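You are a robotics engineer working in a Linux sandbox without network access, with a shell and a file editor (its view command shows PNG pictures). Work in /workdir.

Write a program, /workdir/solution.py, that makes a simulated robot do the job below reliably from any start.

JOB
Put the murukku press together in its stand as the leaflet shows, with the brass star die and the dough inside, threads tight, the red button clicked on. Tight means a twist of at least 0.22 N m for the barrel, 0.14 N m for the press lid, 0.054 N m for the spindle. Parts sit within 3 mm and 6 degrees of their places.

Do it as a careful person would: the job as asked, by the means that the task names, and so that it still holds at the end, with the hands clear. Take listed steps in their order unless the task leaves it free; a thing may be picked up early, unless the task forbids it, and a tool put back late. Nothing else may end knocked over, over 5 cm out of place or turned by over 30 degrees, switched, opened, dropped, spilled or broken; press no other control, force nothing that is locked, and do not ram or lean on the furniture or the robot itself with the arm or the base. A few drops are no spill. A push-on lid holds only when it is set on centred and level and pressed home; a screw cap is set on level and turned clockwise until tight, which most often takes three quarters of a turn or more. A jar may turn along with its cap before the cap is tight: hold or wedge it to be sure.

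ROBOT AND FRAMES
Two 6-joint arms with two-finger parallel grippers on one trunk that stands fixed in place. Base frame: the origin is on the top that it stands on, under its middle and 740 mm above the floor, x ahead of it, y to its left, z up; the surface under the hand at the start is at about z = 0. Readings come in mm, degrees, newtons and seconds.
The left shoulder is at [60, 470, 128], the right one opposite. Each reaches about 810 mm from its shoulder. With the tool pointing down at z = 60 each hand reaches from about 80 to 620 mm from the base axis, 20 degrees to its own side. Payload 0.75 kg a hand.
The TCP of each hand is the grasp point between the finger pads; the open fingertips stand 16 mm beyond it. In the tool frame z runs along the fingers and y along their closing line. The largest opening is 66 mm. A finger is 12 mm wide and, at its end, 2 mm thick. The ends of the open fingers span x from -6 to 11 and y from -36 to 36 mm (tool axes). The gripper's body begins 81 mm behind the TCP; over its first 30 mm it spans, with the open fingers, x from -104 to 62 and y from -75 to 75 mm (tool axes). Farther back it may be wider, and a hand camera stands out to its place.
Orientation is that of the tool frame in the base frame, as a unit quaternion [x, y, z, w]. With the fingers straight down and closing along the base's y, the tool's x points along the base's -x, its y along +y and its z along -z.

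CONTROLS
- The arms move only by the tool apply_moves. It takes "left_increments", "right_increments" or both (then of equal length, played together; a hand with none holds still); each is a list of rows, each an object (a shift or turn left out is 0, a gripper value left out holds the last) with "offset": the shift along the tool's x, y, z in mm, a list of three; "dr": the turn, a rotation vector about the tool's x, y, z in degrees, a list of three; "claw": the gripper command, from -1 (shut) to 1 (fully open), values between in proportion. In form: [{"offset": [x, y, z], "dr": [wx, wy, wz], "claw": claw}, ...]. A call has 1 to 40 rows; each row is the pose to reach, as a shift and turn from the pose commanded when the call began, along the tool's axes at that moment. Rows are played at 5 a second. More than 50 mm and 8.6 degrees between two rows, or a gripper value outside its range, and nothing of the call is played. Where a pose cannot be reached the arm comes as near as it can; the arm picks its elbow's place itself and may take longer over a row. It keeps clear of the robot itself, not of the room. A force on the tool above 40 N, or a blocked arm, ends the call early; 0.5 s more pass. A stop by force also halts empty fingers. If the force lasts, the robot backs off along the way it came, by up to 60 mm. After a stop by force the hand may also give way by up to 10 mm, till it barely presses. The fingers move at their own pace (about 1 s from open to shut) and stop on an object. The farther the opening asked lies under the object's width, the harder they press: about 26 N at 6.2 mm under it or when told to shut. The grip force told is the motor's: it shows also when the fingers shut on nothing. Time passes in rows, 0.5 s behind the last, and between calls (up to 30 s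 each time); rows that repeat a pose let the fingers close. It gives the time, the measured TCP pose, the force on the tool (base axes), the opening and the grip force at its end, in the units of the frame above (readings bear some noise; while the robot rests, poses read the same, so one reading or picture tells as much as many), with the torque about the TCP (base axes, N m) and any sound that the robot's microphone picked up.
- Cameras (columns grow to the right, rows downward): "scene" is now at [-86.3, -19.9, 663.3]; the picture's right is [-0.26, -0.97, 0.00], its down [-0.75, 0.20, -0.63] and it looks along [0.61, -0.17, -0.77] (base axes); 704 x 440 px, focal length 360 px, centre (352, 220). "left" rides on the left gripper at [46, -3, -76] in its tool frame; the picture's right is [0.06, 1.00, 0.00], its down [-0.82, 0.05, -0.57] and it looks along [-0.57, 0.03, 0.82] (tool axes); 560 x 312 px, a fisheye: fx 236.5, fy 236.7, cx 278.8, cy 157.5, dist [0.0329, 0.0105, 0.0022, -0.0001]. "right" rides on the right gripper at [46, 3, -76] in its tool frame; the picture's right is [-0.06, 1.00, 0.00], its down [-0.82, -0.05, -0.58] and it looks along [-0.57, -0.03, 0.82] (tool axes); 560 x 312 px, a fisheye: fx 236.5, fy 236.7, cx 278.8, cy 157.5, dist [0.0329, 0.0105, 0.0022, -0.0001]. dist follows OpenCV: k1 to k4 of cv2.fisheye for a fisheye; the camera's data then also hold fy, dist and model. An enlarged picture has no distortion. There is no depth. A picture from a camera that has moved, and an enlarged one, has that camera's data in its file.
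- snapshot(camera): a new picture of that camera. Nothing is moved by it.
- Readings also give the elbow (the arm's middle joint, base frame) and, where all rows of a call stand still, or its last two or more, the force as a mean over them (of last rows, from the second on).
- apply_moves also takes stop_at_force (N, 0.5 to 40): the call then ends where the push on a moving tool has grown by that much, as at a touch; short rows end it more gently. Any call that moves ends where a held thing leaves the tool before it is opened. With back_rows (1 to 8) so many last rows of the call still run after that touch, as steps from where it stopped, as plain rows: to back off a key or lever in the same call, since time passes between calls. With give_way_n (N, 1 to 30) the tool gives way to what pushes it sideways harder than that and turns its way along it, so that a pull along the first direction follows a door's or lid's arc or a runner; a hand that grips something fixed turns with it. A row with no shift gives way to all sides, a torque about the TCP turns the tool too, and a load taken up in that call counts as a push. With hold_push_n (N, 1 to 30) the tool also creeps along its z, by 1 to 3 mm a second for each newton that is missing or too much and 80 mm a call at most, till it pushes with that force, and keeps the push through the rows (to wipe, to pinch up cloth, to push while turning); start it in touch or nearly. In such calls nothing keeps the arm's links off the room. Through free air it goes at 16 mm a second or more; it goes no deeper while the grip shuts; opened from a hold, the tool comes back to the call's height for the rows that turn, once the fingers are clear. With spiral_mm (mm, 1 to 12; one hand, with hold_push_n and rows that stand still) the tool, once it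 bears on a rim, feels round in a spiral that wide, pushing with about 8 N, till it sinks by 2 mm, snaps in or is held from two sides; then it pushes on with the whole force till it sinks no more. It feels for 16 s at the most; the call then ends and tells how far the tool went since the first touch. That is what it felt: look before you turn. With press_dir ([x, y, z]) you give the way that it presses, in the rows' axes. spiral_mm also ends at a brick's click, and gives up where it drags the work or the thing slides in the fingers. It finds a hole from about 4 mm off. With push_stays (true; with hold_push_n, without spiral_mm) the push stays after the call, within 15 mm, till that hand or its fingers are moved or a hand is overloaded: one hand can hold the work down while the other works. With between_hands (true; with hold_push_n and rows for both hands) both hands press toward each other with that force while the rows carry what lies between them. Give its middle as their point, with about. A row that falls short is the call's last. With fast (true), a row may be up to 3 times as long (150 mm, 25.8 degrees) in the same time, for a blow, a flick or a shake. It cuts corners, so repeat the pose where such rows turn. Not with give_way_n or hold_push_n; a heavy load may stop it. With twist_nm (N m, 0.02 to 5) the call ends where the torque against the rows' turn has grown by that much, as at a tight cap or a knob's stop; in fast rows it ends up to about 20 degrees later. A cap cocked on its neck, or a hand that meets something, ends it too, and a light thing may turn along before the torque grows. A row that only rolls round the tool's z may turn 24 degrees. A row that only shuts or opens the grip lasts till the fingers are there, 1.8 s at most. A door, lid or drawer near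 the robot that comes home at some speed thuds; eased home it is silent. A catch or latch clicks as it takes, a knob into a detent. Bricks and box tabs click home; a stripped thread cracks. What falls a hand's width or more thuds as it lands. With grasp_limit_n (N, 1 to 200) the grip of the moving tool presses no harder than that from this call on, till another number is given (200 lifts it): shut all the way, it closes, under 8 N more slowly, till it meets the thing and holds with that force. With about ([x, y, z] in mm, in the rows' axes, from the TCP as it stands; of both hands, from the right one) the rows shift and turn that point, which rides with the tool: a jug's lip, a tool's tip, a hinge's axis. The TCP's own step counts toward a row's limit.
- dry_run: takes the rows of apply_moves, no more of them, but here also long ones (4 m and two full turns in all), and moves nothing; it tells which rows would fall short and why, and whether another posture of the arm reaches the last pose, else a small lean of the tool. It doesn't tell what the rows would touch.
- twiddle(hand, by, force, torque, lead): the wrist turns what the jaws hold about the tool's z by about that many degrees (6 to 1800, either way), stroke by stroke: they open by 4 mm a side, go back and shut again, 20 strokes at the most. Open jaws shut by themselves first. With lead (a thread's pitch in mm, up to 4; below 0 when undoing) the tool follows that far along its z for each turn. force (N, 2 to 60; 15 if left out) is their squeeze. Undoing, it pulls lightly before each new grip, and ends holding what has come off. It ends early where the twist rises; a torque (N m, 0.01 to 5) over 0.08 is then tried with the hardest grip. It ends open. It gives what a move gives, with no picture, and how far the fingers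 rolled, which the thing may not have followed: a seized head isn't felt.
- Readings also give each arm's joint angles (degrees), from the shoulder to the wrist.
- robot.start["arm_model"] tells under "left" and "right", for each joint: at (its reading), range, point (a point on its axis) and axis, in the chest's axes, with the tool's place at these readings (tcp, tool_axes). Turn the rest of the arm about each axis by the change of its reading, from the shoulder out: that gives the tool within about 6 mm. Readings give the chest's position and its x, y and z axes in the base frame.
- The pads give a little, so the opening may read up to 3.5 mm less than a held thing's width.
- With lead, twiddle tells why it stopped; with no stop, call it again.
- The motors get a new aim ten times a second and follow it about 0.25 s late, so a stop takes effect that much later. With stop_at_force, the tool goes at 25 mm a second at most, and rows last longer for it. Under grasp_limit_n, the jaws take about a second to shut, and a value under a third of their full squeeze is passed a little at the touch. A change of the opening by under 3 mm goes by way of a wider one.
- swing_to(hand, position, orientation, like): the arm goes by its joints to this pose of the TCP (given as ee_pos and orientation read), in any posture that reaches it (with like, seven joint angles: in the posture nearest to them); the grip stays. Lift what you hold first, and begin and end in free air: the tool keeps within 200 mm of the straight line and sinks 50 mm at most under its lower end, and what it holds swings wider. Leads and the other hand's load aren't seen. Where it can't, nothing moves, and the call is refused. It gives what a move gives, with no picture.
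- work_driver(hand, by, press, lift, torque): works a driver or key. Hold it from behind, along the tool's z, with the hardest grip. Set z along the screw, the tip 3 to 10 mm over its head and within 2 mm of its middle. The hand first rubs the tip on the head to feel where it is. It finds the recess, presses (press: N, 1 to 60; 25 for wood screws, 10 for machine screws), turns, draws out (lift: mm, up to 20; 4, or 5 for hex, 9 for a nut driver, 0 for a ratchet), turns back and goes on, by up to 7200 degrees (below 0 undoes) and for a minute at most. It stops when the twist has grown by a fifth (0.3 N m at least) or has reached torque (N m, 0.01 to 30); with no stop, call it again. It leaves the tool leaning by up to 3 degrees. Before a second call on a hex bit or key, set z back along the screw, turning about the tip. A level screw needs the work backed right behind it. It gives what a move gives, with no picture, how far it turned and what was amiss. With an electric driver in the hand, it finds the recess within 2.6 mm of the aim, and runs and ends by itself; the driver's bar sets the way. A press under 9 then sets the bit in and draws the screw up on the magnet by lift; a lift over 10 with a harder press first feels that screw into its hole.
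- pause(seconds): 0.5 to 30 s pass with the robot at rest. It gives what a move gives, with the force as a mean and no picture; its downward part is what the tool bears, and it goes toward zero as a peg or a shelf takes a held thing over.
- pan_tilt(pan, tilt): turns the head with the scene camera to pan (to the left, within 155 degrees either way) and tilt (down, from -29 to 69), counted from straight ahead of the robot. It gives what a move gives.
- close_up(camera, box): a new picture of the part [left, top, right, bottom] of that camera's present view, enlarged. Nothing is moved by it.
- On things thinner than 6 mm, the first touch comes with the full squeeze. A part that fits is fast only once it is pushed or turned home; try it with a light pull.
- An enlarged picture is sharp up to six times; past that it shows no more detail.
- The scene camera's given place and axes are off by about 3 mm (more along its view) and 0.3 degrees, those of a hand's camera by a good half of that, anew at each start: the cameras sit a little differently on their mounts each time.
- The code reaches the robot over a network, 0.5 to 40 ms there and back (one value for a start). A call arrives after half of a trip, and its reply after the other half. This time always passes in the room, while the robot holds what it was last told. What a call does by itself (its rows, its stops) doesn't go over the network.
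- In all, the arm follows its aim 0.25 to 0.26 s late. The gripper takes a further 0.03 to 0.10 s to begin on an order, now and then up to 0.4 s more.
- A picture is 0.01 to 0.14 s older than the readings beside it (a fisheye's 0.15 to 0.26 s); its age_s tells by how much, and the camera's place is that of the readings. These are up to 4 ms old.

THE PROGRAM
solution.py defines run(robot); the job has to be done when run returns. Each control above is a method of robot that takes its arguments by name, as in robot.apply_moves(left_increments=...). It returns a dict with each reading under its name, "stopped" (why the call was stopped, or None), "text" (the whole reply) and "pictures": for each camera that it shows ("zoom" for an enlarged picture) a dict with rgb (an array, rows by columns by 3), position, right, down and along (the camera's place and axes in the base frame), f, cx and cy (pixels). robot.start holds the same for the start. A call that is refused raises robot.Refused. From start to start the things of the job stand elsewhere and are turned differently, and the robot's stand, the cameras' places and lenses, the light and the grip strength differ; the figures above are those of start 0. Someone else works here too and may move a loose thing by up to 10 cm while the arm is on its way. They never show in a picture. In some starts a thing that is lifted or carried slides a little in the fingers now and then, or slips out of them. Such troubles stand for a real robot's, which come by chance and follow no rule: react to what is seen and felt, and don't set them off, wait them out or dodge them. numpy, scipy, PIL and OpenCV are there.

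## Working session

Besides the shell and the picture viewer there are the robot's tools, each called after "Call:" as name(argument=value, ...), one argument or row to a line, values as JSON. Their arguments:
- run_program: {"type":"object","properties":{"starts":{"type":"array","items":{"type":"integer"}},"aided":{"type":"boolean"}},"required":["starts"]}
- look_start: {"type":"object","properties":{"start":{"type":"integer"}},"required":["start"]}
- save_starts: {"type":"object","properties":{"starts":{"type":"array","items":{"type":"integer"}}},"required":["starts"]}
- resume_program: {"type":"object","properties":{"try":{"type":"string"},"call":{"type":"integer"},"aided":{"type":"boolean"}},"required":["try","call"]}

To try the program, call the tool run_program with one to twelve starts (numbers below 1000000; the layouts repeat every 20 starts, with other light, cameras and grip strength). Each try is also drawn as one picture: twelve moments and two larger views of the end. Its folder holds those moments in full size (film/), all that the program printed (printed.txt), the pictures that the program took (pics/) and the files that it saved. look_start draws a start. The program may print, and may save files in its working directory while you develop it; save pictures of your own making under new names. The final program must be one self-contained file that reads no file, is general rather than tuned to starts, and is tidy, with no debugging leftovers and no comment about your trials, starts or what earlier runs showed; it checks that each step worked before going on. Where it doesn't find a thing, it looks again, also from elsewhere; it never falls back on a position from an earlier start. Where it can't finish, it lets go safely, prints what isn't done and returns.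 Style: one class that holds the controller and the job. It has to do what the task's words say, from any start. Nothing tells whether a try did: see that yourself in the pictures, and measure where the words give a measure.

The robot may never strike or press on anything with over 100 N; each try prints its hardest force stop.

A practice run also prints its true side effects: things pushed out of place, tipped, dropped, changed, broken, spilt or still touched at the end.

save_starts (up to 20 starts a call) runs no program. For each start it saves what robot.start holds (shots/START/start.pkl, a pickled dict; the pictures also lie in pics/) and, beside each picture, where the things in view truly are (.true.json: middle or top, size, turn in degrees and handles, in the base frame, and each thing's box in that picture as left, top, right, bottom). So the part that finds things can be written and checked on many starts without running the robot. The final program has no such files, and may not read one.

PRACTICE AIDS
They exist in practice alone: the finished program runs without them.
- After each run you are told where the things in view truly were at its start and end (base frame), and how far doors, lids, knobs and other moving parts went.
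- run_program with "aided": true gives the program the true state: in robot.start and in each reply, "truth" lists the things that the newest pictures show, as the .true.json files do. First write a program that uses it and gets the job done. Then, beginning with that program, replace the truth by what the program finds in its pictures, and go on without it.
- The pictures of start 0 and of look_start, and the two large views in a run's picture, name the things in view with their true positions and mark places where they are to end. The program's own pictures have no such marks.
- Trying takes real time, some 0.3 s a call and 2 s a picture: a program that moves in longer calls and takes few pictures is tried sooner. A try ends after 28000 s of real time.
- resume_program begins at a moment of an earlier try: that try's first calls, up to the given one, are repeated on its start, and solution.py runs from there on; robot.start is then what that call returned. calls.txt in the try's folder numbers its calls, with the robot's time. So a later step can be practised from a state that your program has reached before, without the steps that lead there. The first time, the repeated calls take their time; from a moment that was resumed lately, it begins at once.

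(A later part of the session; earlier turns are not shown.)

```bash
cd /workdir && cp dev/press_v13.py solution.py; sync; for d in runs/035_*; do echo "== $d"; sed -n '/PLAN dough/,$p' $d/log.txt | grep -E "JAWS|GAP|fed|CHECK|TROUBLE|RESULT" | cut -c1-180; done
```

```text
== runs/035_start142
c186 t251 v38 JAWS 0 36.7
c364 t413 v74 fed F[0.4, 1.2, 3.8] Mz0.06 w36.7 [397.4 84.2 92.0] tilt -0.5,-1.9 yaw -50  dough:T[396.0, 81.0] z[92.0, 154.0] y-137 t2
c364 t413 v74 GAP dough -1.3
c366 t420 v74 JAWS 51.7 37.4
c367 t421 v74 JAWS 30.4 36.6
c375 t426 v76 CHECK dough None T[387.0, 71.0] z[167.0, 231.0] y-136 t6
c375 t426 v76 TROUBLE RuntimeError('the dough does not sit right') ['fit:1714', 'check:1704']
c376 t427 v76 JAWS 51.6 51.7
c410 t492 v83 TROUBLE RuntimeError('the dough is not where it was') ['fit:1714', 'put_in:1527', 'take:1411']
c411 t493 v83 JAWS 66 65.7
c447 t562 v90 TROUBLE RuntimeError('the dough is not where it was') ['fit:1714', 'put_in:1527', 'take:1411']
c448 t563 v90 JAWS 66 65.7
c484 t636 v97 TROUBLE RuntimeError('the dough is not where it was') ['fit:1714', 'put_in:1527', 'take:1411']
c485 t637 v97 JAWS 66 65.8
c522 t709 v104 TROUBLE RuntimeError('the dough is not where it was') ['fit:1714', 'put_in:1527', 'take:1411']
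c523 t710 v104 JAWS 66 65.9
c552 t766 v110 TROUBLE RuntimeError('there is no way to grip the dough') ['fit:1714', 'put_in:1526', 'plan_bringing:1377']
c553 t767 v110 JAWS 66 65.6
c578 t799 v115 TROUBLE RuntimeError('the dough is not where it was') ['fit:1714', 'put_in:1527', 'take:1420', 'look:1102']
c579 t801 v115 JAWS 66 66.1
c607 t854 v121 TROUBLE RuntimeError('there is no way to grip the dough') ['fit:1714', 'put_in:1526', 'plan_bringing:1377']
c608 t855 v121 JAWS 66 65.6
c638 t908 v127 TROUBLE RuntimeError('there is no way to grip the dough') ['fit:1714', 'put_in:1526', 'plan_bringing:1377']
c639 t909 v127 JAWS 66 65.6
c675 t978 v134 TROUBLE RuntimeError('the dough is not where it was') ['fit:1714', 'put_in:1527', 'take:1411']
c676 t979 v134 JAWS 66 65.6
c712 t1052 v141 TROUBLE RuntimeError('the dough is not where it was') ['fit:1714', 'put_in:1527', 'take:1411']
c713 t1054 v141 JAWS 66 65.6
c744 t1112 v147 TROUBLE RuntimeError('there is no way to grip the dough') ['fit:1714', 'put_in:1526', 'plan_bringing:1377']
c744 t1112 v147 RESULT dough False
c757 t1136 v150 JAWS 0 15.1
c762 t1142 v151 TROUBLE RuntimeError('the barrel is not seen in its place') ['fit:1714', 'put_in:1534', 'bring:1437', 'look:1104']
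c772 t1155 v153 GAP piston 73.3
c774 t1157 v153 JAWS 30.1 29.9
c790 t1172 v157 JAWS 0 15.3
c795 t1178 v158 TROUBLE RuntimeError('the barrel is not seen in its place') ['fit:1714', 'put_in:1534', 'bring:1437', 'look:1104']
c804 t1190 v160 GAP piston 71.6
c806 t1192 v160 JAWS 30.3 30.4
c821 t1206 v164 JAWS 0 15.2
c826 t1211 v165 TROUBLE RuntimeError('the barrel is not seen in its place') ['fit:1714', 'put_in:1534', 'bring:1437', 'look:1104']
c836 t1225 v167 GAP piston 71.3
c838 t1227 v167 JAWS 30.2 30.3
c857 t1244 v171 JAWS 0 15.3
c862 t1250 v172 TROUBLE RuntimeError('the barrel is not seen in its place') ['fit:1714', 'put_in:1534', 'bring:1437', 'look:1104']
c872 t1263 v174 GAP piston 69.9
c874 t1265 v174 JAWS 30.3 30.1
c891 t1280 v178 JAWS 0 15.1
c892 t1281 v178 TROUBLE RuntimeError('the piston has slipped') ['fit:1714', 'put_in:1527', 'take:1431', 'move:748', 'play:774']
c893 t1282 v178 JAWS 15.0 15.3
c915 t1309 v182 JAWS 0 15.0
c920 t1315 v183 TROUBLE RuntimeError('the barrel is not seen in its place') ['fit:1714', 'put_in:1534', 'bring:1437', 'look:1104']
c930 t1328 v185 GAP piston 71.2
c932 t1330 v185 JAWS 30.0 30.3
c954 t1348 v190 JAWS 0 15.3
c959 t1354 v191 TROUBLE RuntimeError('the barrel is not seen in its place') ['fit:1714', 'put_in:1534', 'bring:1437', 'look:1104']
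c969 t1367 v193 GAP piston 72.3
c971 t1370 v193 JAWS 30.3 30.2
c989 t1386 v197 JAWS 0 15.1
c995 t1392 v198 TROUBLE RuntimeError('the barrel is not seen in its place') ['fit:1714', 'put_in:1534', 'bring:1437', 'look:1104']
c1004 t1405 v200 GAP piston 72.6
c1006 t1407 v200 JAWS 30.1 30.4
c1024 t1423 v204 JAWS 0 15.4
c1030 t1430 v205 TROUBLE RuntimeError('the barrel is not seen in its place') ['fit:1714', 'put_in:1534', 'bring:1437', 'look:1104']
c1039 t1442 v207 GAP piston 72.7
c1041 t1444 v207 JAWS 30.4 30.2
c1057 t1458 v211 JAWS 0 15.5
c1070 t1471 v213 fed F[-1.7, 0.3, 12.8] Mz-0.04 w15.5 [396.8 79.9 148.4] tilt -0.3,0.4 yaw -50  piston:T[395.0, 81.0] z[151.0, 183.0] y-86 t1
c1070 t1471 v213 TROUBLE RuntimeError('the barrel is not seen in its place') ['fit:1714', 'put_in:1540', 'feed:1460', 'aim:1451', 'held_miss:1441', 'look:1104']
c1081 t1485 v215 GAP piston 70.2
c1083 t1487 v215 JAWS 30.5 30.5
c1089 t1492 v216 JAWS 45.3 45.2
c1110 t1517 v220 JAWS 0 15.3
c1123 t1531 v223 fed F[8.9, -10.0, -0.1] Mz-0.02 w15.3 [396.3 81.1 126.1] tilt -1.0,0.6 yaw 10  piston:T[394.0, 80.0] z[126.0, 159.0] y-97 t0
c1123 t1531 v223 GAP piston 5.0
c1125 t1533 v223 JAWS 30.3 30.1
c1130 t1536 v224 CHECK piston (array([ 0.6, -0.4, -1.5]), np.float64(0.5)) T[395.0, 80.0] z[106.0, 138.0] y-96 t0
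c1130 t1536 v224 RESULT piston True
c1131 t1538 v224 JAWS 45.1 45.3
== runs/035_start442
c214 t271 v41 JAWS 0 36.9
c216 t278 v41 TROUBLE RuntimeError('the dough has slipped') ['fit:1714', 'put_in:1534', 'bring:1436', 'travel:1271', 'move:748', 'play:774']
c217 t280 v41 JAWS 32.8 33.1
c239 t306 v45 JAWS 0 37.2
c278 t344 v52 fed F[2.1, 1.3, 2.9] Mz0.07 w36.6 [397.7 82.0 91.6] tilt 0.1,-3.2 yaw 0  dough:T[395.0, 80.0] z[92.0, 152.0] y-133 t1
c278 t344 v52 GAP dough 1.6
c279 t345 v52 JAWS 51.6 51.7
c284 t348 v53 CHECK dough (array([-1.2, -0. , -0.5]), np.float64(0.8)) T[395.0, 80.0] z[46.0, 106.0] y-132 t0
c284 t348 v53 RESULT dough True
c302 t379 v57 JAWS 0 15.1
c303 t380 v57 TROUBLE RuntimeError('the piston has slipped') ['fit:1714', 'put_in:1527', 'take:1431', 'move:748', 'play:774']
c304 t381 v57 JAWS 15.0 14.7
c330 t415 v62 JAWS 0 14.9
c346 t431 v65 fed F[7.5, -9.1, 1.0] Mz0.07 w14.9 [397.0 77.8 127.3] tilt -1.0,0.3 yaw -9  piston:T[395.0, 80.0] z[127.0, 160.0] y-79 t1
c346 t431 v65 GAP piston 7.2
c348 t433 v65 JAWS 29.9 30.2
c353 t437 v66 CHECK piston (array([-0.2, -0.7, -1.1]), np.float64(0.7)) T[394.0, 80.0] z[106.0, 138.0] y-79 t0
c353 t437 v66 RESULT piston True
c354 t438 v66 JAWS 45.2 45.1
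== runs/035_start445
c201 t247 v39 JAWS 0 36.9
c359 t400 v81 fed F[-0.2, -0.7, 5.4] Mz0.03 w36.7 [394.5 82.5 91.9] tilt -1.6,2.2 yaw 20  dough:T[395.0, 80.0] z[94.0, 154.0] y78 t0
c359 t400 v81 GAP dough -1.1
c361 t407 v81 JAWS 51.7 37.2
c362 t408 v81 JAWS 30.2 36.7
c371 t414 v83 CHECK dough None T[397.0, 77.0] z[167.0, 233.0] y78 t7
c371 t414 v83 TROUBLE RuntimeError('the dough does not sit right') ['fit:1714', 'check:1704']
c372 t416 v83 JAWS 52.1 51.9
c387 t437 v85 RESULT dough True
c400 t460 v88 JAWS 0 15.0
c425 t487 v92 fed F[9.7, 15.8, 0.4] Mz0.08 w15.0 [392.2 84.8 123.6] tilt 0.0,0.4 yaw 20  piston:T[395.0, 79.0] z[123.0, 157.0] y104 t1
c425 t487 v92 GAP piston 5.4
c426 t488 v92 JAWS 30.0 30.3
c430 t491 v93 CHECK piston (array([ 0.8,  1.2, -0.1]), np.float64(0.5)) T[396.0, 80.0] z[106.0, 138.0] y104 t0
c430 t491 v93 RESULT piston True
c431 t492 v93 JAWS 45.3 45.0
== runs/035_start446
c219 t277 v43 JAWS 0 36.6
c231 t289 v46 fed F[2.0, 2.7, 5.1] Mz0.07 w36.6 [396.1 29.8 93.7] tilt -0.7,-1.0 yaw 20  dough:T[395.0, 30.0] z[93.0, 155.0] y-115 t1
c231 t289 v46 GAP dough -1.3
c233 t296 v46 JAWS 51.6 37.4
c234 t298 v46 JAWS 30.4 30.7
c238 t300 v47 CHECK dough (array([ 1.3,  0.5, -0.5]), np.float64(3.1)) T[396.0, 30.0] z[46.0, 106.0] y-115 t0
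c238 t300 v47 RESULT dough True
c250 t325 v50 JAWS 0 15.2
c262 t339 v53 fed F[9.6, -13.8, 0.9] Mz0.1 w15.2 [395.0 28.3 126.8] tilt -0.7,0.2 yaw 10  piston:T[395.0, 31.0] z[127.0, 160.0] y-166 t0
c262 t339 v53 GAP piston 4.9
c264 t342 v53 JAWS 30.2 30.5
c269 t345 v54 CHECK piston (array([-0. , -0.4, -0.5]), np.float64(0.5)) T[395.0, 30.0] z[106.0, 138.0] y-167 t0
c269 t345 v54 RESULT piston True
c270 t347 v54 JAWS 45.5 45.5
== runs/035_start449
c203 t264 v39 JAWS 0 36.9
c421 t468 v88 fed F[3.3, 4.2, 6.2] Mz0.05 w36.7 [394.1 83.9 93.8] tilt 0.7,-1.9 yaw 9  dough:T[396.0, 83.0] z[93.0, 155.0] y-147 t3
c421 t468 v88 TROUBLE RuntimeError('the dough does not go into the barrel') ['fit:1714', 'put_in:1540', 'feed:1467']
c431 t482 v90 GAP dough 69.9
c433 t484 v90 JAWS 51.7 51.7
c450 t511 v94 JAWS 0 36.6
c501 t559 v104 fed F[3.6, -3.1, 9.4] Mz0.01 w36.6 [394.4 77.6 93.8] tilt -1.3,1.7 yaw 60  dough:T[396.0, 80.0] z[96.0, 156.0] y-99 t1
c501 t559 v104 GAP dough -1.1
c503 t562 v104 JAWS 51.5 51.5
c509 t566 v105 CHECK dough (array([ 1.3, -2.2, -4.2]), np.float64(3.3)) T[396.0, 79.0] z[46.0, 106.0] y-91 t0
c509 t566 v105 RESULT dough True
c521 t581 v108 JAWS 0 15.0
c534 t596 v111 fed F[0.5, -0.6, 2.3] Mz-0.05 w15.0 [393.0 78.8 125.8] tilt -1.1,-0.1 yaw -0  piston:T[395.0, 80.0] z[125.0, 158.0] y6 t1
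c534 t596 v111 GAP piston 4.9
c535 t597 v111 JAWS 30.0 29.9
c540 t600 v112 CHECK piston (array([-0.3, -0.1,  0.4]), np.float64(0.8)) T[395.0, 80.0] z[106.0, 138.0] y6 t0
c540 t600 v112 RESULT piston True
c541 t602 v112 JAWS 44.9 45.3
== runs/035_start456
c205 t259 v39 JAWS 0 36.5
c260 t318 v51 fed F[5.1, 7.0, 9.4] Mz0.03 w36.6 [346.3 31.6 95.1] tilt -1.3,-2.7 yaw 40  dough:T[344.0, 28.0] z[97.0, 158.0] y66 t1
c260 t318 v51 GAP dough -0.7
c262 t320 v51 JAWS 51.6 51.6
c267 t323 v52 CHECK dough (array([-1. , -0.3, -1.9]), np.float64(3.2)) T[344.0, 28.0] z[46.0, 106.0] y70 t0
c267 t323 v52 RESULT dough True
c279 t339 v55 JAWS 0 14.9
c292 t355 v58 fed F[1.9, 5.4, 2.1] Mz0.04 w15.0 [345.8 29.2 124.2] tilt -0.7,0.0 yaw 30  piston:T[345.0, 29.0] z[124.0, 157.0] y118 t1
c292 t355 v58 GAP piston 4.2
c294 t357 v58 JAWS 30.0 30.2
c299 t361 v59 CHECK piston (array([ 1.1,  0.5, -0.4]), np.float64(0.2)) T[346.0, 29.0] z[106.0, 138.0] y119 t0
c299 t361 v59 RESULT piston True
c300 t362 v59 JAWS 45.2 44.7
```

```bash
cd /workdir && ls && ls dev && wc -l press.py && cat tmp/ed.py && diff press.py solution.py && echo same
```

```text
__pycache__
dev
pics
press.py
runs
shots
solution.py
start0
tmp
__pycache__
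exp_to_spindle.py
fitshape.py
hooks.py
hooks_old.py
kin.py
lint.py
log.txt
looks.txt
mon.sh
pics.py
plot.py
press_v1.py
press_v10.py
press_v11.py
press_v12.py
press_v13.py
press_v2.py
press_v3.py
press_v9.py
replay022.py
rp.py
sh.py
shapes.py
sol_brace.py
sol_dev.py
sol_flip.py
sv.py
t_one.py
t_plan.py
t_reg.py
t_spot.py
t_survey.py
util.py
vis.py
1772 press.py
class Ed:
    def __init__(s, p='/workdir/press.py'): s.p = p; s.t = open(p).read()
    def rep(s, a, b):
        assert s.t.count(a) == 1, (s.t.count(a), a)
        s.t = s.t.replace(a, b)
    def save(s): open(s.p, 'w').write(s.t)
same
```

```bash
cd /workdir && sed -n 1,520p press.py
```

```text
"""Assemble the murukku press: model-based vision, closed-loop placing, checked steps.

Lengths are in mm, poses are 4 x 4 matrices in the base frame. A part's own frame has its
origin in the middle of its foot and z along its axis.
"""
import itertools
from contextlib import suppress
from functools import lru_cache
from types import SimpleNamespace

import cv2
import numpy as np
from scipy.linalg import block_diag
from scipy.spatial import ConvexHull
from scipy.spatial.transform import Rotation

# ---------------------------------------------------------------- poses

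UP = np.array([0.0, 0.0, 1.0])


def shift(x=0.0, y=0.0, z=0.0):
    pose = np.eye(4)
    pose[:3, 3] = x, y, z
    return pose


def turn(axis, degrees):
    c, s = np.cos(np.radians(degrees)), np.sin(np.radians(degrees))
    i, j = (axis + 1) % 3, (axis + 2) % 3
    pose = np.eye(4)
    pose[i, i], pose[i, j], pose[j, i], pose[j, j] = c, -s, s, c
    return pose


def inv(pose):
    out = np.eye(4)
    out[:3, :3] = pose[:3, :3].T
    out[:3, 3] = -pose[:3, :3].T @ pose[:3, 3]
    return out


def carry(pose, points):
    return points @ pose[:3, :3].T + pose[:3, 3]


def to_vector(pose):
    return np.r_[pose[:3, 3], cv2.Rodrigues(np.ascontiguousarray(pose[:3, :3]))[0].ravel()]


def from_vector(vector):
    pose = shift(*vector[:3])
    pose[:3, :3] = cv2.Rodrigues(np.array(vector[3:], float))[0]
    return pose


def between(a, b, share):
    return a @ from_vector(to_vector(inv(a) @ b) * share)


def apart(a, b):
    """Distance (mm) and angle (degrees) between two poses."""
    step = to_vector(inv(a) @ b)
    return np.linalg.norm(step[:3]), np.degrees(np.linalg.norm(step[3:]))


def yaw_of(pose):
    return np.degrees(np.arctan2(pose[1, 0] - pose[0, 1], pose[0, 0] + pose[1, 1]))


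def tilt_of(pose):
    return np.degrees(np.arccos(np.clip(pose[2, 2], -1, 1)))


def pointing(heading, pitch):
    """Fingers down, leaning forward by pitch along heading, with the camera trailing."""
    return turn(2, heading) @ turn(1, 180 - pitch)


# ---------------------------------------------------------------- the arms

SIDE = {"left": -1, "right": 1}
JOINT_LOW = np.array([-170, -100, 24, -150, 14, -168.0])
JOINT_HIGH = np.array([170, 66, 172, 150, 122, 168.0])
STICTION = np.array([0.26, 0.7, 0.4, 0.13, 0.12, 0.25])    # degrees of aim that friction swallows
MOST_SLACK = STICTION + 0.25
LASTING = np.array([0.9, 0.9, 1.0, 2.5, 2.5, 3.0, 6, 6, 6])          # how far the joints (degrees) and the
PASSING = np.array([0.15, 0.15, 0.2, 0.4, 0.4, 0.4, 0.8, 0.8, 0.8])  # shoulder (mm) lie off their readings
GIVE = np.array([0.6, 0.4, 0.3, 0.5, 0.5, 3.0])            # degrees that a joint yields to 1 N m
LEVER = np.array([9.0, 9.0, 7.0, 3.0, 3.5, 0.6])           # mm at the fingers for a degree
HELD_UP = 13.0                                             # N of upward force that friction alone does not read


def shoulder(hand):
    return np.array([60.0, -470.0 * SIDE[hand], 128.0])


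def link_frames(hand, joints):
    """The frames of the six joints and, last, of the tool."""
    side, frames = SIDE[hand], [shift(*shoulder(hand))]
    links = (((0, 0, 0), 2, side), ((0, 0, 0), 1, 1), ((59.55, 0, 300), 1, 1),
             ((0, 0, 200), 2, side), ((0, 0, 100), 1, 1), ((0, 0, 199.75), 2, side))
    for (offset, axis, sense), angle in zip(links, joints):
        frames.append(frames[-1] @ shift(*offset) @ turn(axis, sense * angle))
    return frames[1:]


def tool_pose(hand, joints):
    return link_frames(hand, joints)[-1]


def joints_for(hand, pose):
    """Elbow-up joint angles for a tool pose; beyond reach the elbow comes out straight."""
    side, upper, fore = SIDE[hand], np.hypot(59.55, 300), 300.0
    crook = np.arctan2(59.55, 300)
    x, y, z = pose[:3, 3] - 199.75 * pose[:3, 2] - shoulder(hand)
    bend = np.arccos(np.clip((x * x + y * y + z * z - upper ** 2 - fore ** 2) / (2 * upper * fore), -1, 1))
    lift = np.arctan2(np.hypot(x, y), z) - np.arctan2(fore * np.sin(bend), upper + fore * np.cos(bend)) - crook
    waist = np.arctan2(y, x)
    wrist = (turn(2, np.degrees(waist)) @ turn(1, np.degrees(lift + bend + crook)))[:3, :3].T @ pose[:3, :3]
    return np.degrees([side * waist, lift, bend + crook, side * np.arctan2(wrist[1, 2], wrist[0, 2]),
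                       np.arccos(np.clip(wrist[2, 2], -1, 1)), side * np.arctan2(wrist[2, 1], -wrist[2, 0])])


# ---------------------------------------------------------------- shapes

def cone(radius, z0, z1, top=None, x=0.0, hole=False):
    top = radius if top is None else top
    rim = np.exp(2j * np.pi * np.arange(20) / 20)
    corners = [(x + r * c.real, r * c.imag, z) for r, z in ((radius, z0), (top, z1)) for c in rim]
    return SimpleNamespace(planes=None, rims=((radius, z0), (top, z1)), x=x, hole=hole, corners=np.array(corners))


def hull(corners, hole=False):
    corners = np.array(corners, float)
    solid = ConvexHull(corners)
    creases = [corners[np.delete(face, k)] for i, face in enumerate(solid.simplices)
               for k, j in enumerate(solid.neighbors[i])
               if j > i and solid.equations[i, :3] @ solid.equations[j, :3] < 0.97]
    return SimpleNamespace(planes=np.unique(solid.equations.round(4), axis=0), creases=creases,
                           hole=hole, corners=corners)


def hexagon(flats, z0, z1, top=None, hole=False):
    rim = np.exp(1j * np.radians(30 + 60 * np.arange(6))) / np.sqrt(3)
    return hull([(c.real, c.imag, z) for width, z in ((flats, z0), (top or flats, z1)) for c in width * rim], hole)


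def box(xs, ys, zs):
    return hull([(x, y, z) for x in xs for y in ys for z in zs])


@lru_cache(maxsize=128)
def fingers(opening):
    corners = ((-1.5, 0, 16.7), (8.4, 0, 16.7), (-1.5, 1.7, 16.7), (8.4, 1.7, 16.7), (-24, 6.3, -45), (21, 6.3, -45),
               (-18, 30, -45), (22, 32, -42), (26, 6, -62), (26, 34, -62), (-24, 6, -81), (-24, 34, -81),
               (20, 6, -81), (20, 34, -81))
    return [hull([(x, side * (y + opening / 2), z) for x, y, z in corners]) for side in (1, -1)]


def finger_outline(opening):
    """The straight edges of the fingers that their own camera sees against the background."""
    lines = (((8.0, 0, 16.85), (-1.0, 0, 16.85)), ((-2.5, 0.24, 14.4), (-24.04, 6.28, -45)),
             ((8.8, 2.45, 15.0), (14.9, 16.8, -16.3)))
    creases = [(np.array(line) + [0, opening / 2, 0]) * [1, side, 1] for line in lines for side in (1, -1)]
    return [SimpleNamespace(planes=np.array([[0, 0, 0, 1e3]]), creases=creases, hole=False,
                            corners=np.vstack(creases))]


PALM = [box((-22, 20), (-75, 75), (-115, -81)), box((36, 62), (-12, 12), (-96, -72)),
        box((-106, -20), (-25, 25), (-145, -83)), box((-28, 28), (-30, 30), (-225, -111))]
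FOREARM = box((-32, 32), (-36, 36), (-200, 125))
DIE = [cone(23.5, 0, 3)]
SHAPES = {
    "board": [box((-200, 330), (-440, 440), (-12, 0))],
    "leaflet": [hull([(x, y, z) for y in (-210, 210) for x, z in ((-96, 0), (96, 0), (96, 265), (85, 265))])],
    "mat": [cone(40, 0, 2)],
    "pedestal": [cone(12, 0, 12)],
    "holder": [cone(12.5, 0, 25), cone(6.5, 0, 25, hole=True)],
    "stand": [cone(70, 0, 15), cone(70, 15, 18, 67), cone(39, 18, 26), cone(39, 26, 28, 37),
              hexagon(55, 18, 28, hole=True)],
    "sev die": DIE,
    "ribbon die": DIE,
    "cup": [hexagon(54, 0, 22.8), hexagon(54, 22.8, 24, 51.6), cone(24.4, 22.8, 24, 25.6, hole=True),
            cone(24.4, 13, 22.8, hole=True), cone(18.4, 0, 13, hole=True)],
    "star die": DIE,
    "barrel": [cone(24, 0.5, 94.3), cone(24, 94.3, 95, 23.3), cone(22, 0, 95, hole=True)],
    "dough": [cone(19, 2.5, 57.5)],
    "piston": [cone(20.5, 0.5, 10), cone(20.5, 10, 11, 19.5), cone(8, 11, 30.7), cone(8, 30.7, 32, 6.7)],
    "lid": [cone(28.4, 0.5, 14, 28.1), cone(11, 14, 28), cone(5.5, 26.3, 28, 7, hole=True),
            cone(5.5, 10, 26.3, hole=True), cone(24.5, 0.5, 10, hole=True)],
    "spindle": [cone(5, 0, 60.5), cone(11.1, 60.5, 71), cone(11.1, 71, 72, 10), hexagon(9, 72, 82.4),
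                hexagon(9, 82.4, 84, 7), cone(3, 84, 93), cone(3, 93, 94, 2)],
    "crank": [cone(11, 0.1, 11.9), box((10, 70), (-6, 6), (4, 8)), cone(5, 9, 19.5, 9.9, x=64),
              cone(9.9, 19.5, 32, 11.5, x=64), cone(11.5, 32, 40.5, 10.6, x=64), cone(10.6, 40.5, 47, 7, x=64),
              hexagon(9.9, 0, 11.9, hole=True)],
    "button": [cone(9, 0, 12.8), cone(9, 12.8, 16, 6), cone(4.5, 0, 1.1, 3.3, hole=True),
               cone(3.3, 1.1, 10, hole=True)],
}


def inside(shape, points, grow=0.0):
    filled = np.zeros(points.shape[:-1], bool)
    for solid in shape:
        margin = -grow if solid.hole else grow
        if solid.planes is not None:
            hit = (points @ solid.planes[:, :3].T + solid.planes[:, 3]).max(-1) < margin
        else:
            (r0, z0), (r1, z1) = solid.rims
            z = points[..., 2]
            radius = r0 + (r1 - r0) * np.clip((z - z0) / (z1 - z0), 0, 1)
            ends = abs(margin) if solid.hole else max(margin, 0.0)
            off_axis = np.hypot(points[..., 0] - solid.x, points[..., 1])
            hit = (z > z0 - ends) & (z < z1 + ends) & (off_axis < radius + margin)
        filled = filled & ~hit if solid.hole else filled | hit
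    return filled


def corners_of(shape):
    return np.vstack([solid.corners for solid in shape if not solid.hole])


def edge_points(shape, eye, step):
    """Points, with their directions, on the creases of a shape and on its limbs as seen from eye."""
    points, directions, done = [np.zeros((0, 3))], [np.zeros((0, 3))], set()

    def add_line(a, b):
        length = np.linalg.norm(b - a)
        count = int(length / step)
        points.append(a + np.outer((np.arange(count) + 0.5) / max(count, 1), b - a))
        directions.append(np.tile((b - a) / length, (count, 1)))

    for solid in shape:
        if solid.planes is not None:
            for a, b in solid.creases:
                add_line(a, b)
            continue
        for radius, z in solid.rims:
            if (radius, z, solid.x) not in done:
                done.add((radius, z, solid.x))
                count = max(12, int(2 * np.pi * radius / step))
                rim = np.exp(2j * np.pi * np.arange(count) / count)
                points.append(np.c_[solid.x + radius * rim.real, radius * rim.imag, np.full(count, z)])
                directions.append(np.c_[-rim.imag, rim.real, np.zeros(count)])
        (r0, z0), (r1, z1) = solid.rims
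        toward = complex(eye[0] - solid.x, eye[1])
        cosine = (r0 + (r1 - r0) * (eye[2] - z0) / (z1 - z0)) / (abs(toward) + 1e-9)
        if not solid.hole and abs(cosine) < 1:
            for c in np.exp(1j * (np.angle(toward) + np.array([1, -1]) * np.arccos(cosine))):
                add_line(*[np.array([solid.x + r * c.real, r * c.imag, z]) for r, z in solid.rims])
    return np.vstack(points), np.vstack(directions)


def hidden(points, eye, shape, pose, grow):
    """Which points a shape hides from the eye."""
    local = carry(inv(pose), points)
    sight = carry(inv(pose), eye) - local
    length = np.linalg.norm(sight, axis=1)
    sight = sight / length[:, None] + 1e-12
    corners, pad = corners_of(shape), max(grow, 0.0)
    a, b = (corners.min(0) - pad - local) / sight, (corners.max(0) + pad - local) / sight
    enter, leave = np.maximum(np.minimum(a, b).max(1), 0.5), np.minimum(np.maximum(a, b).min(1), length)
    crossing = np.flatnonzero(leave > enter)
    out = np.zeros(len(points), bool)
    if len(crossing):
        along = enter[crossing, None] + np.outer((leave - enter)[crossing], np.linspace(0, 1, 32) ** 1.4)
        out[crossing] = inside(shape, local[crossing, None] + along[..., None] * sight[crossing, None], grow).any(1)
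    return out


def skin(shape, step):
    """Points all over the outside of a shape, for clearance checks."""
    solids = [solid for solid in shape if not solid.hole]
    return np.vstack([edge_points(solids, np.array(eye), step)[0] for eye in ((1e4, 0, 0), (0, 1e4, 0))])


WRAPS = {name: hull(corners_of(shape)) for name, shape in SHAPES.items()}
SKINS = {name: skin(shape, 30.0 if name in ("board", "leaflet") else 7.0) for name, shape in SHAPES.items()}
SKINS["leaflet"] = np.array([(x, y, 265 * (x + 96) / 181) for x in range(-96, 90, 15) for y in range(-210, 211, 21)])
TRUNK = skin([cone(45, z, z + 20) for z in range(0, 260, 40)], 12.0)
COLOURS = {"stand": "black", "barrel": "brass", "lid": "brass", "cup": "brass", "piston": "brass", "star die": "brass",
           "dough": "pale", "spindle": "steel", "crank": "wood", "button": "red"}


def painted(name):
    """The solids of a part that bear its colour."""
    return SHAPES[name][2:6] if name == "crank" else SHAPES[name]


def core(shape):
    """Points scattered through the inside of a shape."""
    corners = corners_of(shape)
    points = np.random.default_rng(0).uniform(corners.min(0), corners.max(0), (2000, 3))
    return points[inside(shape, points)][:80]


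CORES = {name: core(painted(name)) for name in COLOURS}


# ---------------------------------------------------------------- pictures

def camera_pose(picture):
    u, _, v = np.linalg.svd(np.c_[picture["right"], picture["down"], picture["along"]])
    pose = shift(*picture["position"])
    pose[:3, :3] = u @ v
    return pose


def project(picture, camera, points):
    camera = camera.astype(points.dtype)
    local = (points - camera[:3, 3]) @ camera[:3, :3]
    if picture.get("dist") is None:
        plane = local[..., :2] / np.maximum(local[..., 2:], 1e-3)
    else:
        off_axis = np.maximum(np.hypot(local[..., 0], local[..., 1]), 1e-9)
        angle = np.arctan2(off_axis, local[..., 2])
        bent = angle * np.polyval(np.array([*picture["dist"][::-1], 1], points.dtype), angle ** 2)
        plane = local[..., :2] * (bent / off_axis)[..., None]
    return plane * [picture["f"], picture.get("fy") or picture["f"]] + [picture["cx"] - 0.5, picture["cy"] - 0.5]


def sight_lines(picture, camera, pixels):
    plane = (np.asarray(pixels, float) - [picture["cx"] - 0.5, picture["cy"] - 0.5]) / picture["f"]
    bent = np.maximum(np.linalg.norm(plane, axis=-1, keepdims=True), 1e-9)
    if picture.get("dist") is None:
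        angle = np.arctan(bent)
    else:
        angle = bent
        for _ in range(8):
            angle = bent / np.polyval([*picture["dist"][::-1], 1.0], angle ** 2)
    return np.concatenate([plane * np.sin(angle) / bent, np.cos(angle)], -1) @ camera[:3, :3].T


def at_height(picture, camera, pixels, z):
    lines = sight_lines(picture, camera, pixels)
    return camera[:3, 3] + lines * (z - camera[2, 3]) / np.minimum(lines[..., 2:], -1e-3)


def in_view(picture, pixels):
    height, width = picture["rgb"].shape[:2]
    seen = (pixels > 3).all(-1) & (pixels[..., 0] < width - 4) & (pixels[..., 1] < height - 4)
    if picture.get("dist") is not None:
        seen &= np.linalg.norm(pixels - [picture["cx"], picture["cy"]], axis=-1) < 1.12 * picture["f"]
    return seen


def visible_edges(picture, camera, shape, pose, screens=(), spacing=4.0):
    """The edge points of a shape that a picture should show; screens are (shape, pose, margin)."""
    eye = camera[:3, 3]
    step = np.clip(spacing * np.linalg.norm(eye - pose[:3, 3]) / picture["f"], 0.6, 10.0)
    points, directions = edge_points(shape, carry(inv(pose), eye), step)
    points, directions = carry(pose, points), directions @ pose[:3, :3].T
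    keep = in_view(picture, project(picture, camera, points))
    for screen in [(shape, pose, -0.15), *screens]:
        points, directions = points[keep], directions[keep]
        keep = ~hidden(points, eye, *screen) if len(points) else np.zeros(0, bool)
    return points[keep], directions[keep]


def smooth(picture):
    if "smooth" not in picture:
        picture["smooth"] = cv2.GaussianBlur(16 * np.sqrt(picture["rgb"].astype(np.float32) + 8), (0, 0), 0.7)
    return picture["smooth"]


def edge_normals(picture, camera, points, directions):
    pixels = project(picture, camera, points)
    along = project(picture, camera, points + 0.1 * directions) - pixels
    along /= np.linalg.norm(along, axis=1, keepdims=True) + 1e-12
    return pixels, np.c_[-along[:, 1], along[:, 0]]


def nearest_edges(picture, pixels, normals, reach):
    """Offset along each normal to the likeliest edge within reach pixels, and that edge's strength."""
    steps = np.arange(-np.ceil(reach) - 2, np.ceil(reach) + 3)
    profile = 0
    for side in (-1.5, 0.0, 1.5):
        grid = (pixels + side * normals[:, ::-1] * [1, -1])[:, None] + steps[:, None] * normals[:, None]
        profile = profile + cv2.remap(smooth(picture), grid.astype(np.float32), None, cv2.INTER_LINEAR,
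                                      borderMode=cv2.BORDER_REPLICATE) / 3
    slope = np.linalg.norm(profile[:, 2:] - profile[:, :-2], axis=2) / 2
    before, here, after, steps = slope[:, :-2], slope[:, 1:-1], slope[:, 2:], steps[2:-2]
    merit = np.sqrt(np.minimum(here, 40)) * np.exp(-0.5 * (steps / (0.7 * reach)) ** 2)
    merit *= (here > before) & (here >= after) & (here > 2.0)
    best = np.arange(len(pixels)), merit.argmax(1)
    offset = steps[best[1]] + 0.5 * (before - after)[best] / np.minimum((before - 2 * here + after)[best], -1e-6)
    found = merit[best] > 0
    return offset * found, here[best] * found


def edge_support(picture, pixels, normals, spread):
    """How well the picture bears out edges of these normals, give or take spread pixels (0 to 1 each)."""
    shrink = max(1.0, spread / 3)
    key = "support", round(spread)
    if key not in picture:
        small = cv2.resize(smooth(picture), None, fx=1 / shrink, fy=1 / shrink, interpolation=cv2.INTER_AREA)
        dx, dy = cv2.Sobel(small, -1, 1, 0, scale=1 / 8), cv2.Sobel(small, -1, 0, 1, scale=1 / 8)
        xx, xy, yy = (dx * dx).sum(2), (dx * dy).sum(2), (dy * dy).sum(2)
        power = [np.sqrt(np.abs(xx * c.real ** 2 + 2 * xy * c.real * c.imag + yy * c.imag ** 2))
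                 for c in np.exp(1j * np.pi * np.arange(8) / 8).tolist()]
        maps = []
        for k in range(8):
            clear = np.maximum(power[k] - 1.2 * power[k - 4], 0)
            clear = clear / (clear + 5)
            if spread > 2:
                clear = cv2.dilate(clear, np.ones((3, 3), np.uint8))
            maps.append(cv2.GaussianBlur(clear, (0, 0), 0.8))
        picture[key] = np.array(maps), shrink
    maps, shrink = picture[key]
    sector = np.round(np.arctan2(normals[..., 1], normals[..., 0]) * 8 / np.pi).astype(int) % 8
    at = ((pixels + 0.5) / shrink).astype(int)
    return maps[sector, np.clip(at[..., 1], 0, maps.shape[1] - 1), np.clip(at[..., 0], 0, maps.shape[2] - 1)]


def leeway(mm, degrees):
    """Root of a pose's covariance, from standard deviations along and about its axes."""
    return np.diag(np.r_[np.broadcast_to(mm, 3), np.radians(np.broadcast_to(degrees, 3))] + 1e-6)


def unknown(pose, mm=0.0, degrees=0.0):
    """A pose to be fitted, with how far it may be off along and about its own axes."""
    return SimpleNamespace(pose=pose.copy(), prior=pose.copy(), spread=leeway(mm, degrees), doubt=None)


def surprise(link):
    """How far a fitted pose lies from its prior, in standard deviations."""
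    return np.linalg.solve(link.spread, to_vector(inv(link.prior) @ link.pose))


def product(chain):
    pose = np.eye(4)
    for link in chain:
        pose = pose @ getattr(link, "pose", link)
    return pose


def fit_edges(pictures, eye, bodies, screens, reaches):
    """Fit the unknown links in the chains of the eye and the bodies to the edges in the pictures.

    bodies maps names to (shape, chain), screens lists (shape, chain, margin) that only hide things,
    reaches gives the search width in mm for each round. Returns for each body the share of its
    edge points that were met and their number.
    """
    chains = [eye] + [chain for _, chain in bodies.values()]
    links = list({id(link): link for chain in chains for link in chain if hasattr(link, "pose")}.values())
    column = {id(link): 6 * k for k, link in enumerate(links)}
    spread = block_diag(*[link.spread for link in links])
    samples, tally = {}, {}
    for round_, reach in enumerate(reaches):
        normal_matrix = np.eye(len(spread))
        pull = -np.concatenate([surprise(link) for link in links])
        camera = product(eye)
        poses = {name: product(chain) for name, (_, chain) in bodies.items()}
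        tally = {name: np.zeros(2) for name in bodies}
        for k, picture in enumerate(pictures):
            for name, (shape, chain) in bodies.items():
                pose = poses[name]
                if round_ % 4 == 0:
                    others = [(bodies[other][0], poses[other], -0.15) for other in bodies if other != name]
                    others += [(solid, product(place), margin) for solid, place, margin in screens]
                    points, directions = visible_edges(picture, camera, shape, pose, others)
                    samples[k, name] = carry(inv(pose), points), directions @ pose[:3, :3]
                if len(samples[k, name][0]) < 5:
                    continue
                points, directions = carry(pose, samples[k, name][0]), samples[k, name][1] @ pose[:3, :3].T
                scale = picture["f"] / np.linalg.norm(points - camera[:3, 3], axis=1).mean()
                width = np.clip(reach * scale, 2.0, 30.0)
                pixels, normals = edge_normals(picture, camera, points, directions)
                offset, strength = nearest_edges(picture, pixels, normals, width)
                moved = project(picture, camera, points[:, None] + 0.01 * np.eye(3)) - pixels[:, None]
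                gain = (moved * normals[:, None]).sum(2) / 0.01
                jacobian = np.zeros((len(points), len(spread)))
                for links_here, sense in ((chain, 1), (eye, -1)):
                    for depth, link in enumerate(links_here):
                        if id(link) in column:
                            frame = product(links_here[:depth + 1])
                            twist = np.c_[gain @ frame[:3, :3], np.cross(points - frame[:3, 3], gain) @ frame[:3, :3]]
                            jacobian[:, column[id(link)]:column[id(link)] + 6] += sense * twist
                jacobian = jacobian @ spread
                weight = strength / (strength + 6) / (1 + (offset / (0.4 * width)) ** 2)
                weight /= (0.3 ** 2 + (0.1 * scale) ** 2) * (1 + len(points) / 40)
                normal_matrix += (jacobian.T * weight) @ jacobian
                pull += (jacobian.T * weight) @ offset
                tally[name] += ((strength > 0) & (np.abs(offset) < max(1.2, 0.6 * scale))).sum(), len(points)
        doubt = np.linalg.inv(normal_matrix)
        step = spread @ doubt @ pull
        for link in links:
            own = slice(column[id(link)], column[id(link)] + 6)
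            link.pose, link.doubt = link.pose @ from_vector(step[own]), doubt[own, own]
    return {name: (met / max(count, 1), int(count)) for name, (met, count) in tally.items()}


def best_move(views, camera, frame, spread, tries=1500):
    """The rigid move of some edges that fits the pictures best.

    views lists each picture with the (points, directions) of each thing in it. The move is drawn in
    the given frame, with the given leeway, and narrowed down round the best draws.
    """
    eye, random = inv(frame) @ camera, np.random.default_rng(0)
    free = np.diag(spread) > 1e-5
    draws, marks = random.normal(size=(tries, 6)) * free, []

    def seen(picture, local, draws):
        moves = draws @ spread.T
        turned = local @ Rotation.from_rotvec(moves[:, 3:]).as_matrix().transpose(0, 2, 1)
        return project(picture, eye, (turned + moves[:, None, :3]).astype(np.float32))

    for picture, edges in views:
        weight = np.concatenate([np.full(len(points), 1 / (len(points) + 30)) for points, _ in edges])
        if len(weight) >= 8:
            some = np.linspace(0, len(weight) - 1, min(len(weight), 260)).astype(int)
            points, directions = (np.vstack(column)[some] for column in zip(*edges))
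            pixels, normals = edge_normals(picture, camera, points, directions)
            local = carry(inv(frame), points)
            scatter = np.median(np.linalg.norm(seen(picture, local, draws[:40]) - pixels, axis=2))
            marks.append((picture, local, normals, scatter, weight[some] / weight[some].sum()))
    if not marks:
        return np.eye(4)
    for width in (0.4, 0.2, 0.1, 0.05):
        merit = np.mean([edge_support(picture, seen(picture, local, draws), normals, max(2.0, 0.9 * width * scatter))
```

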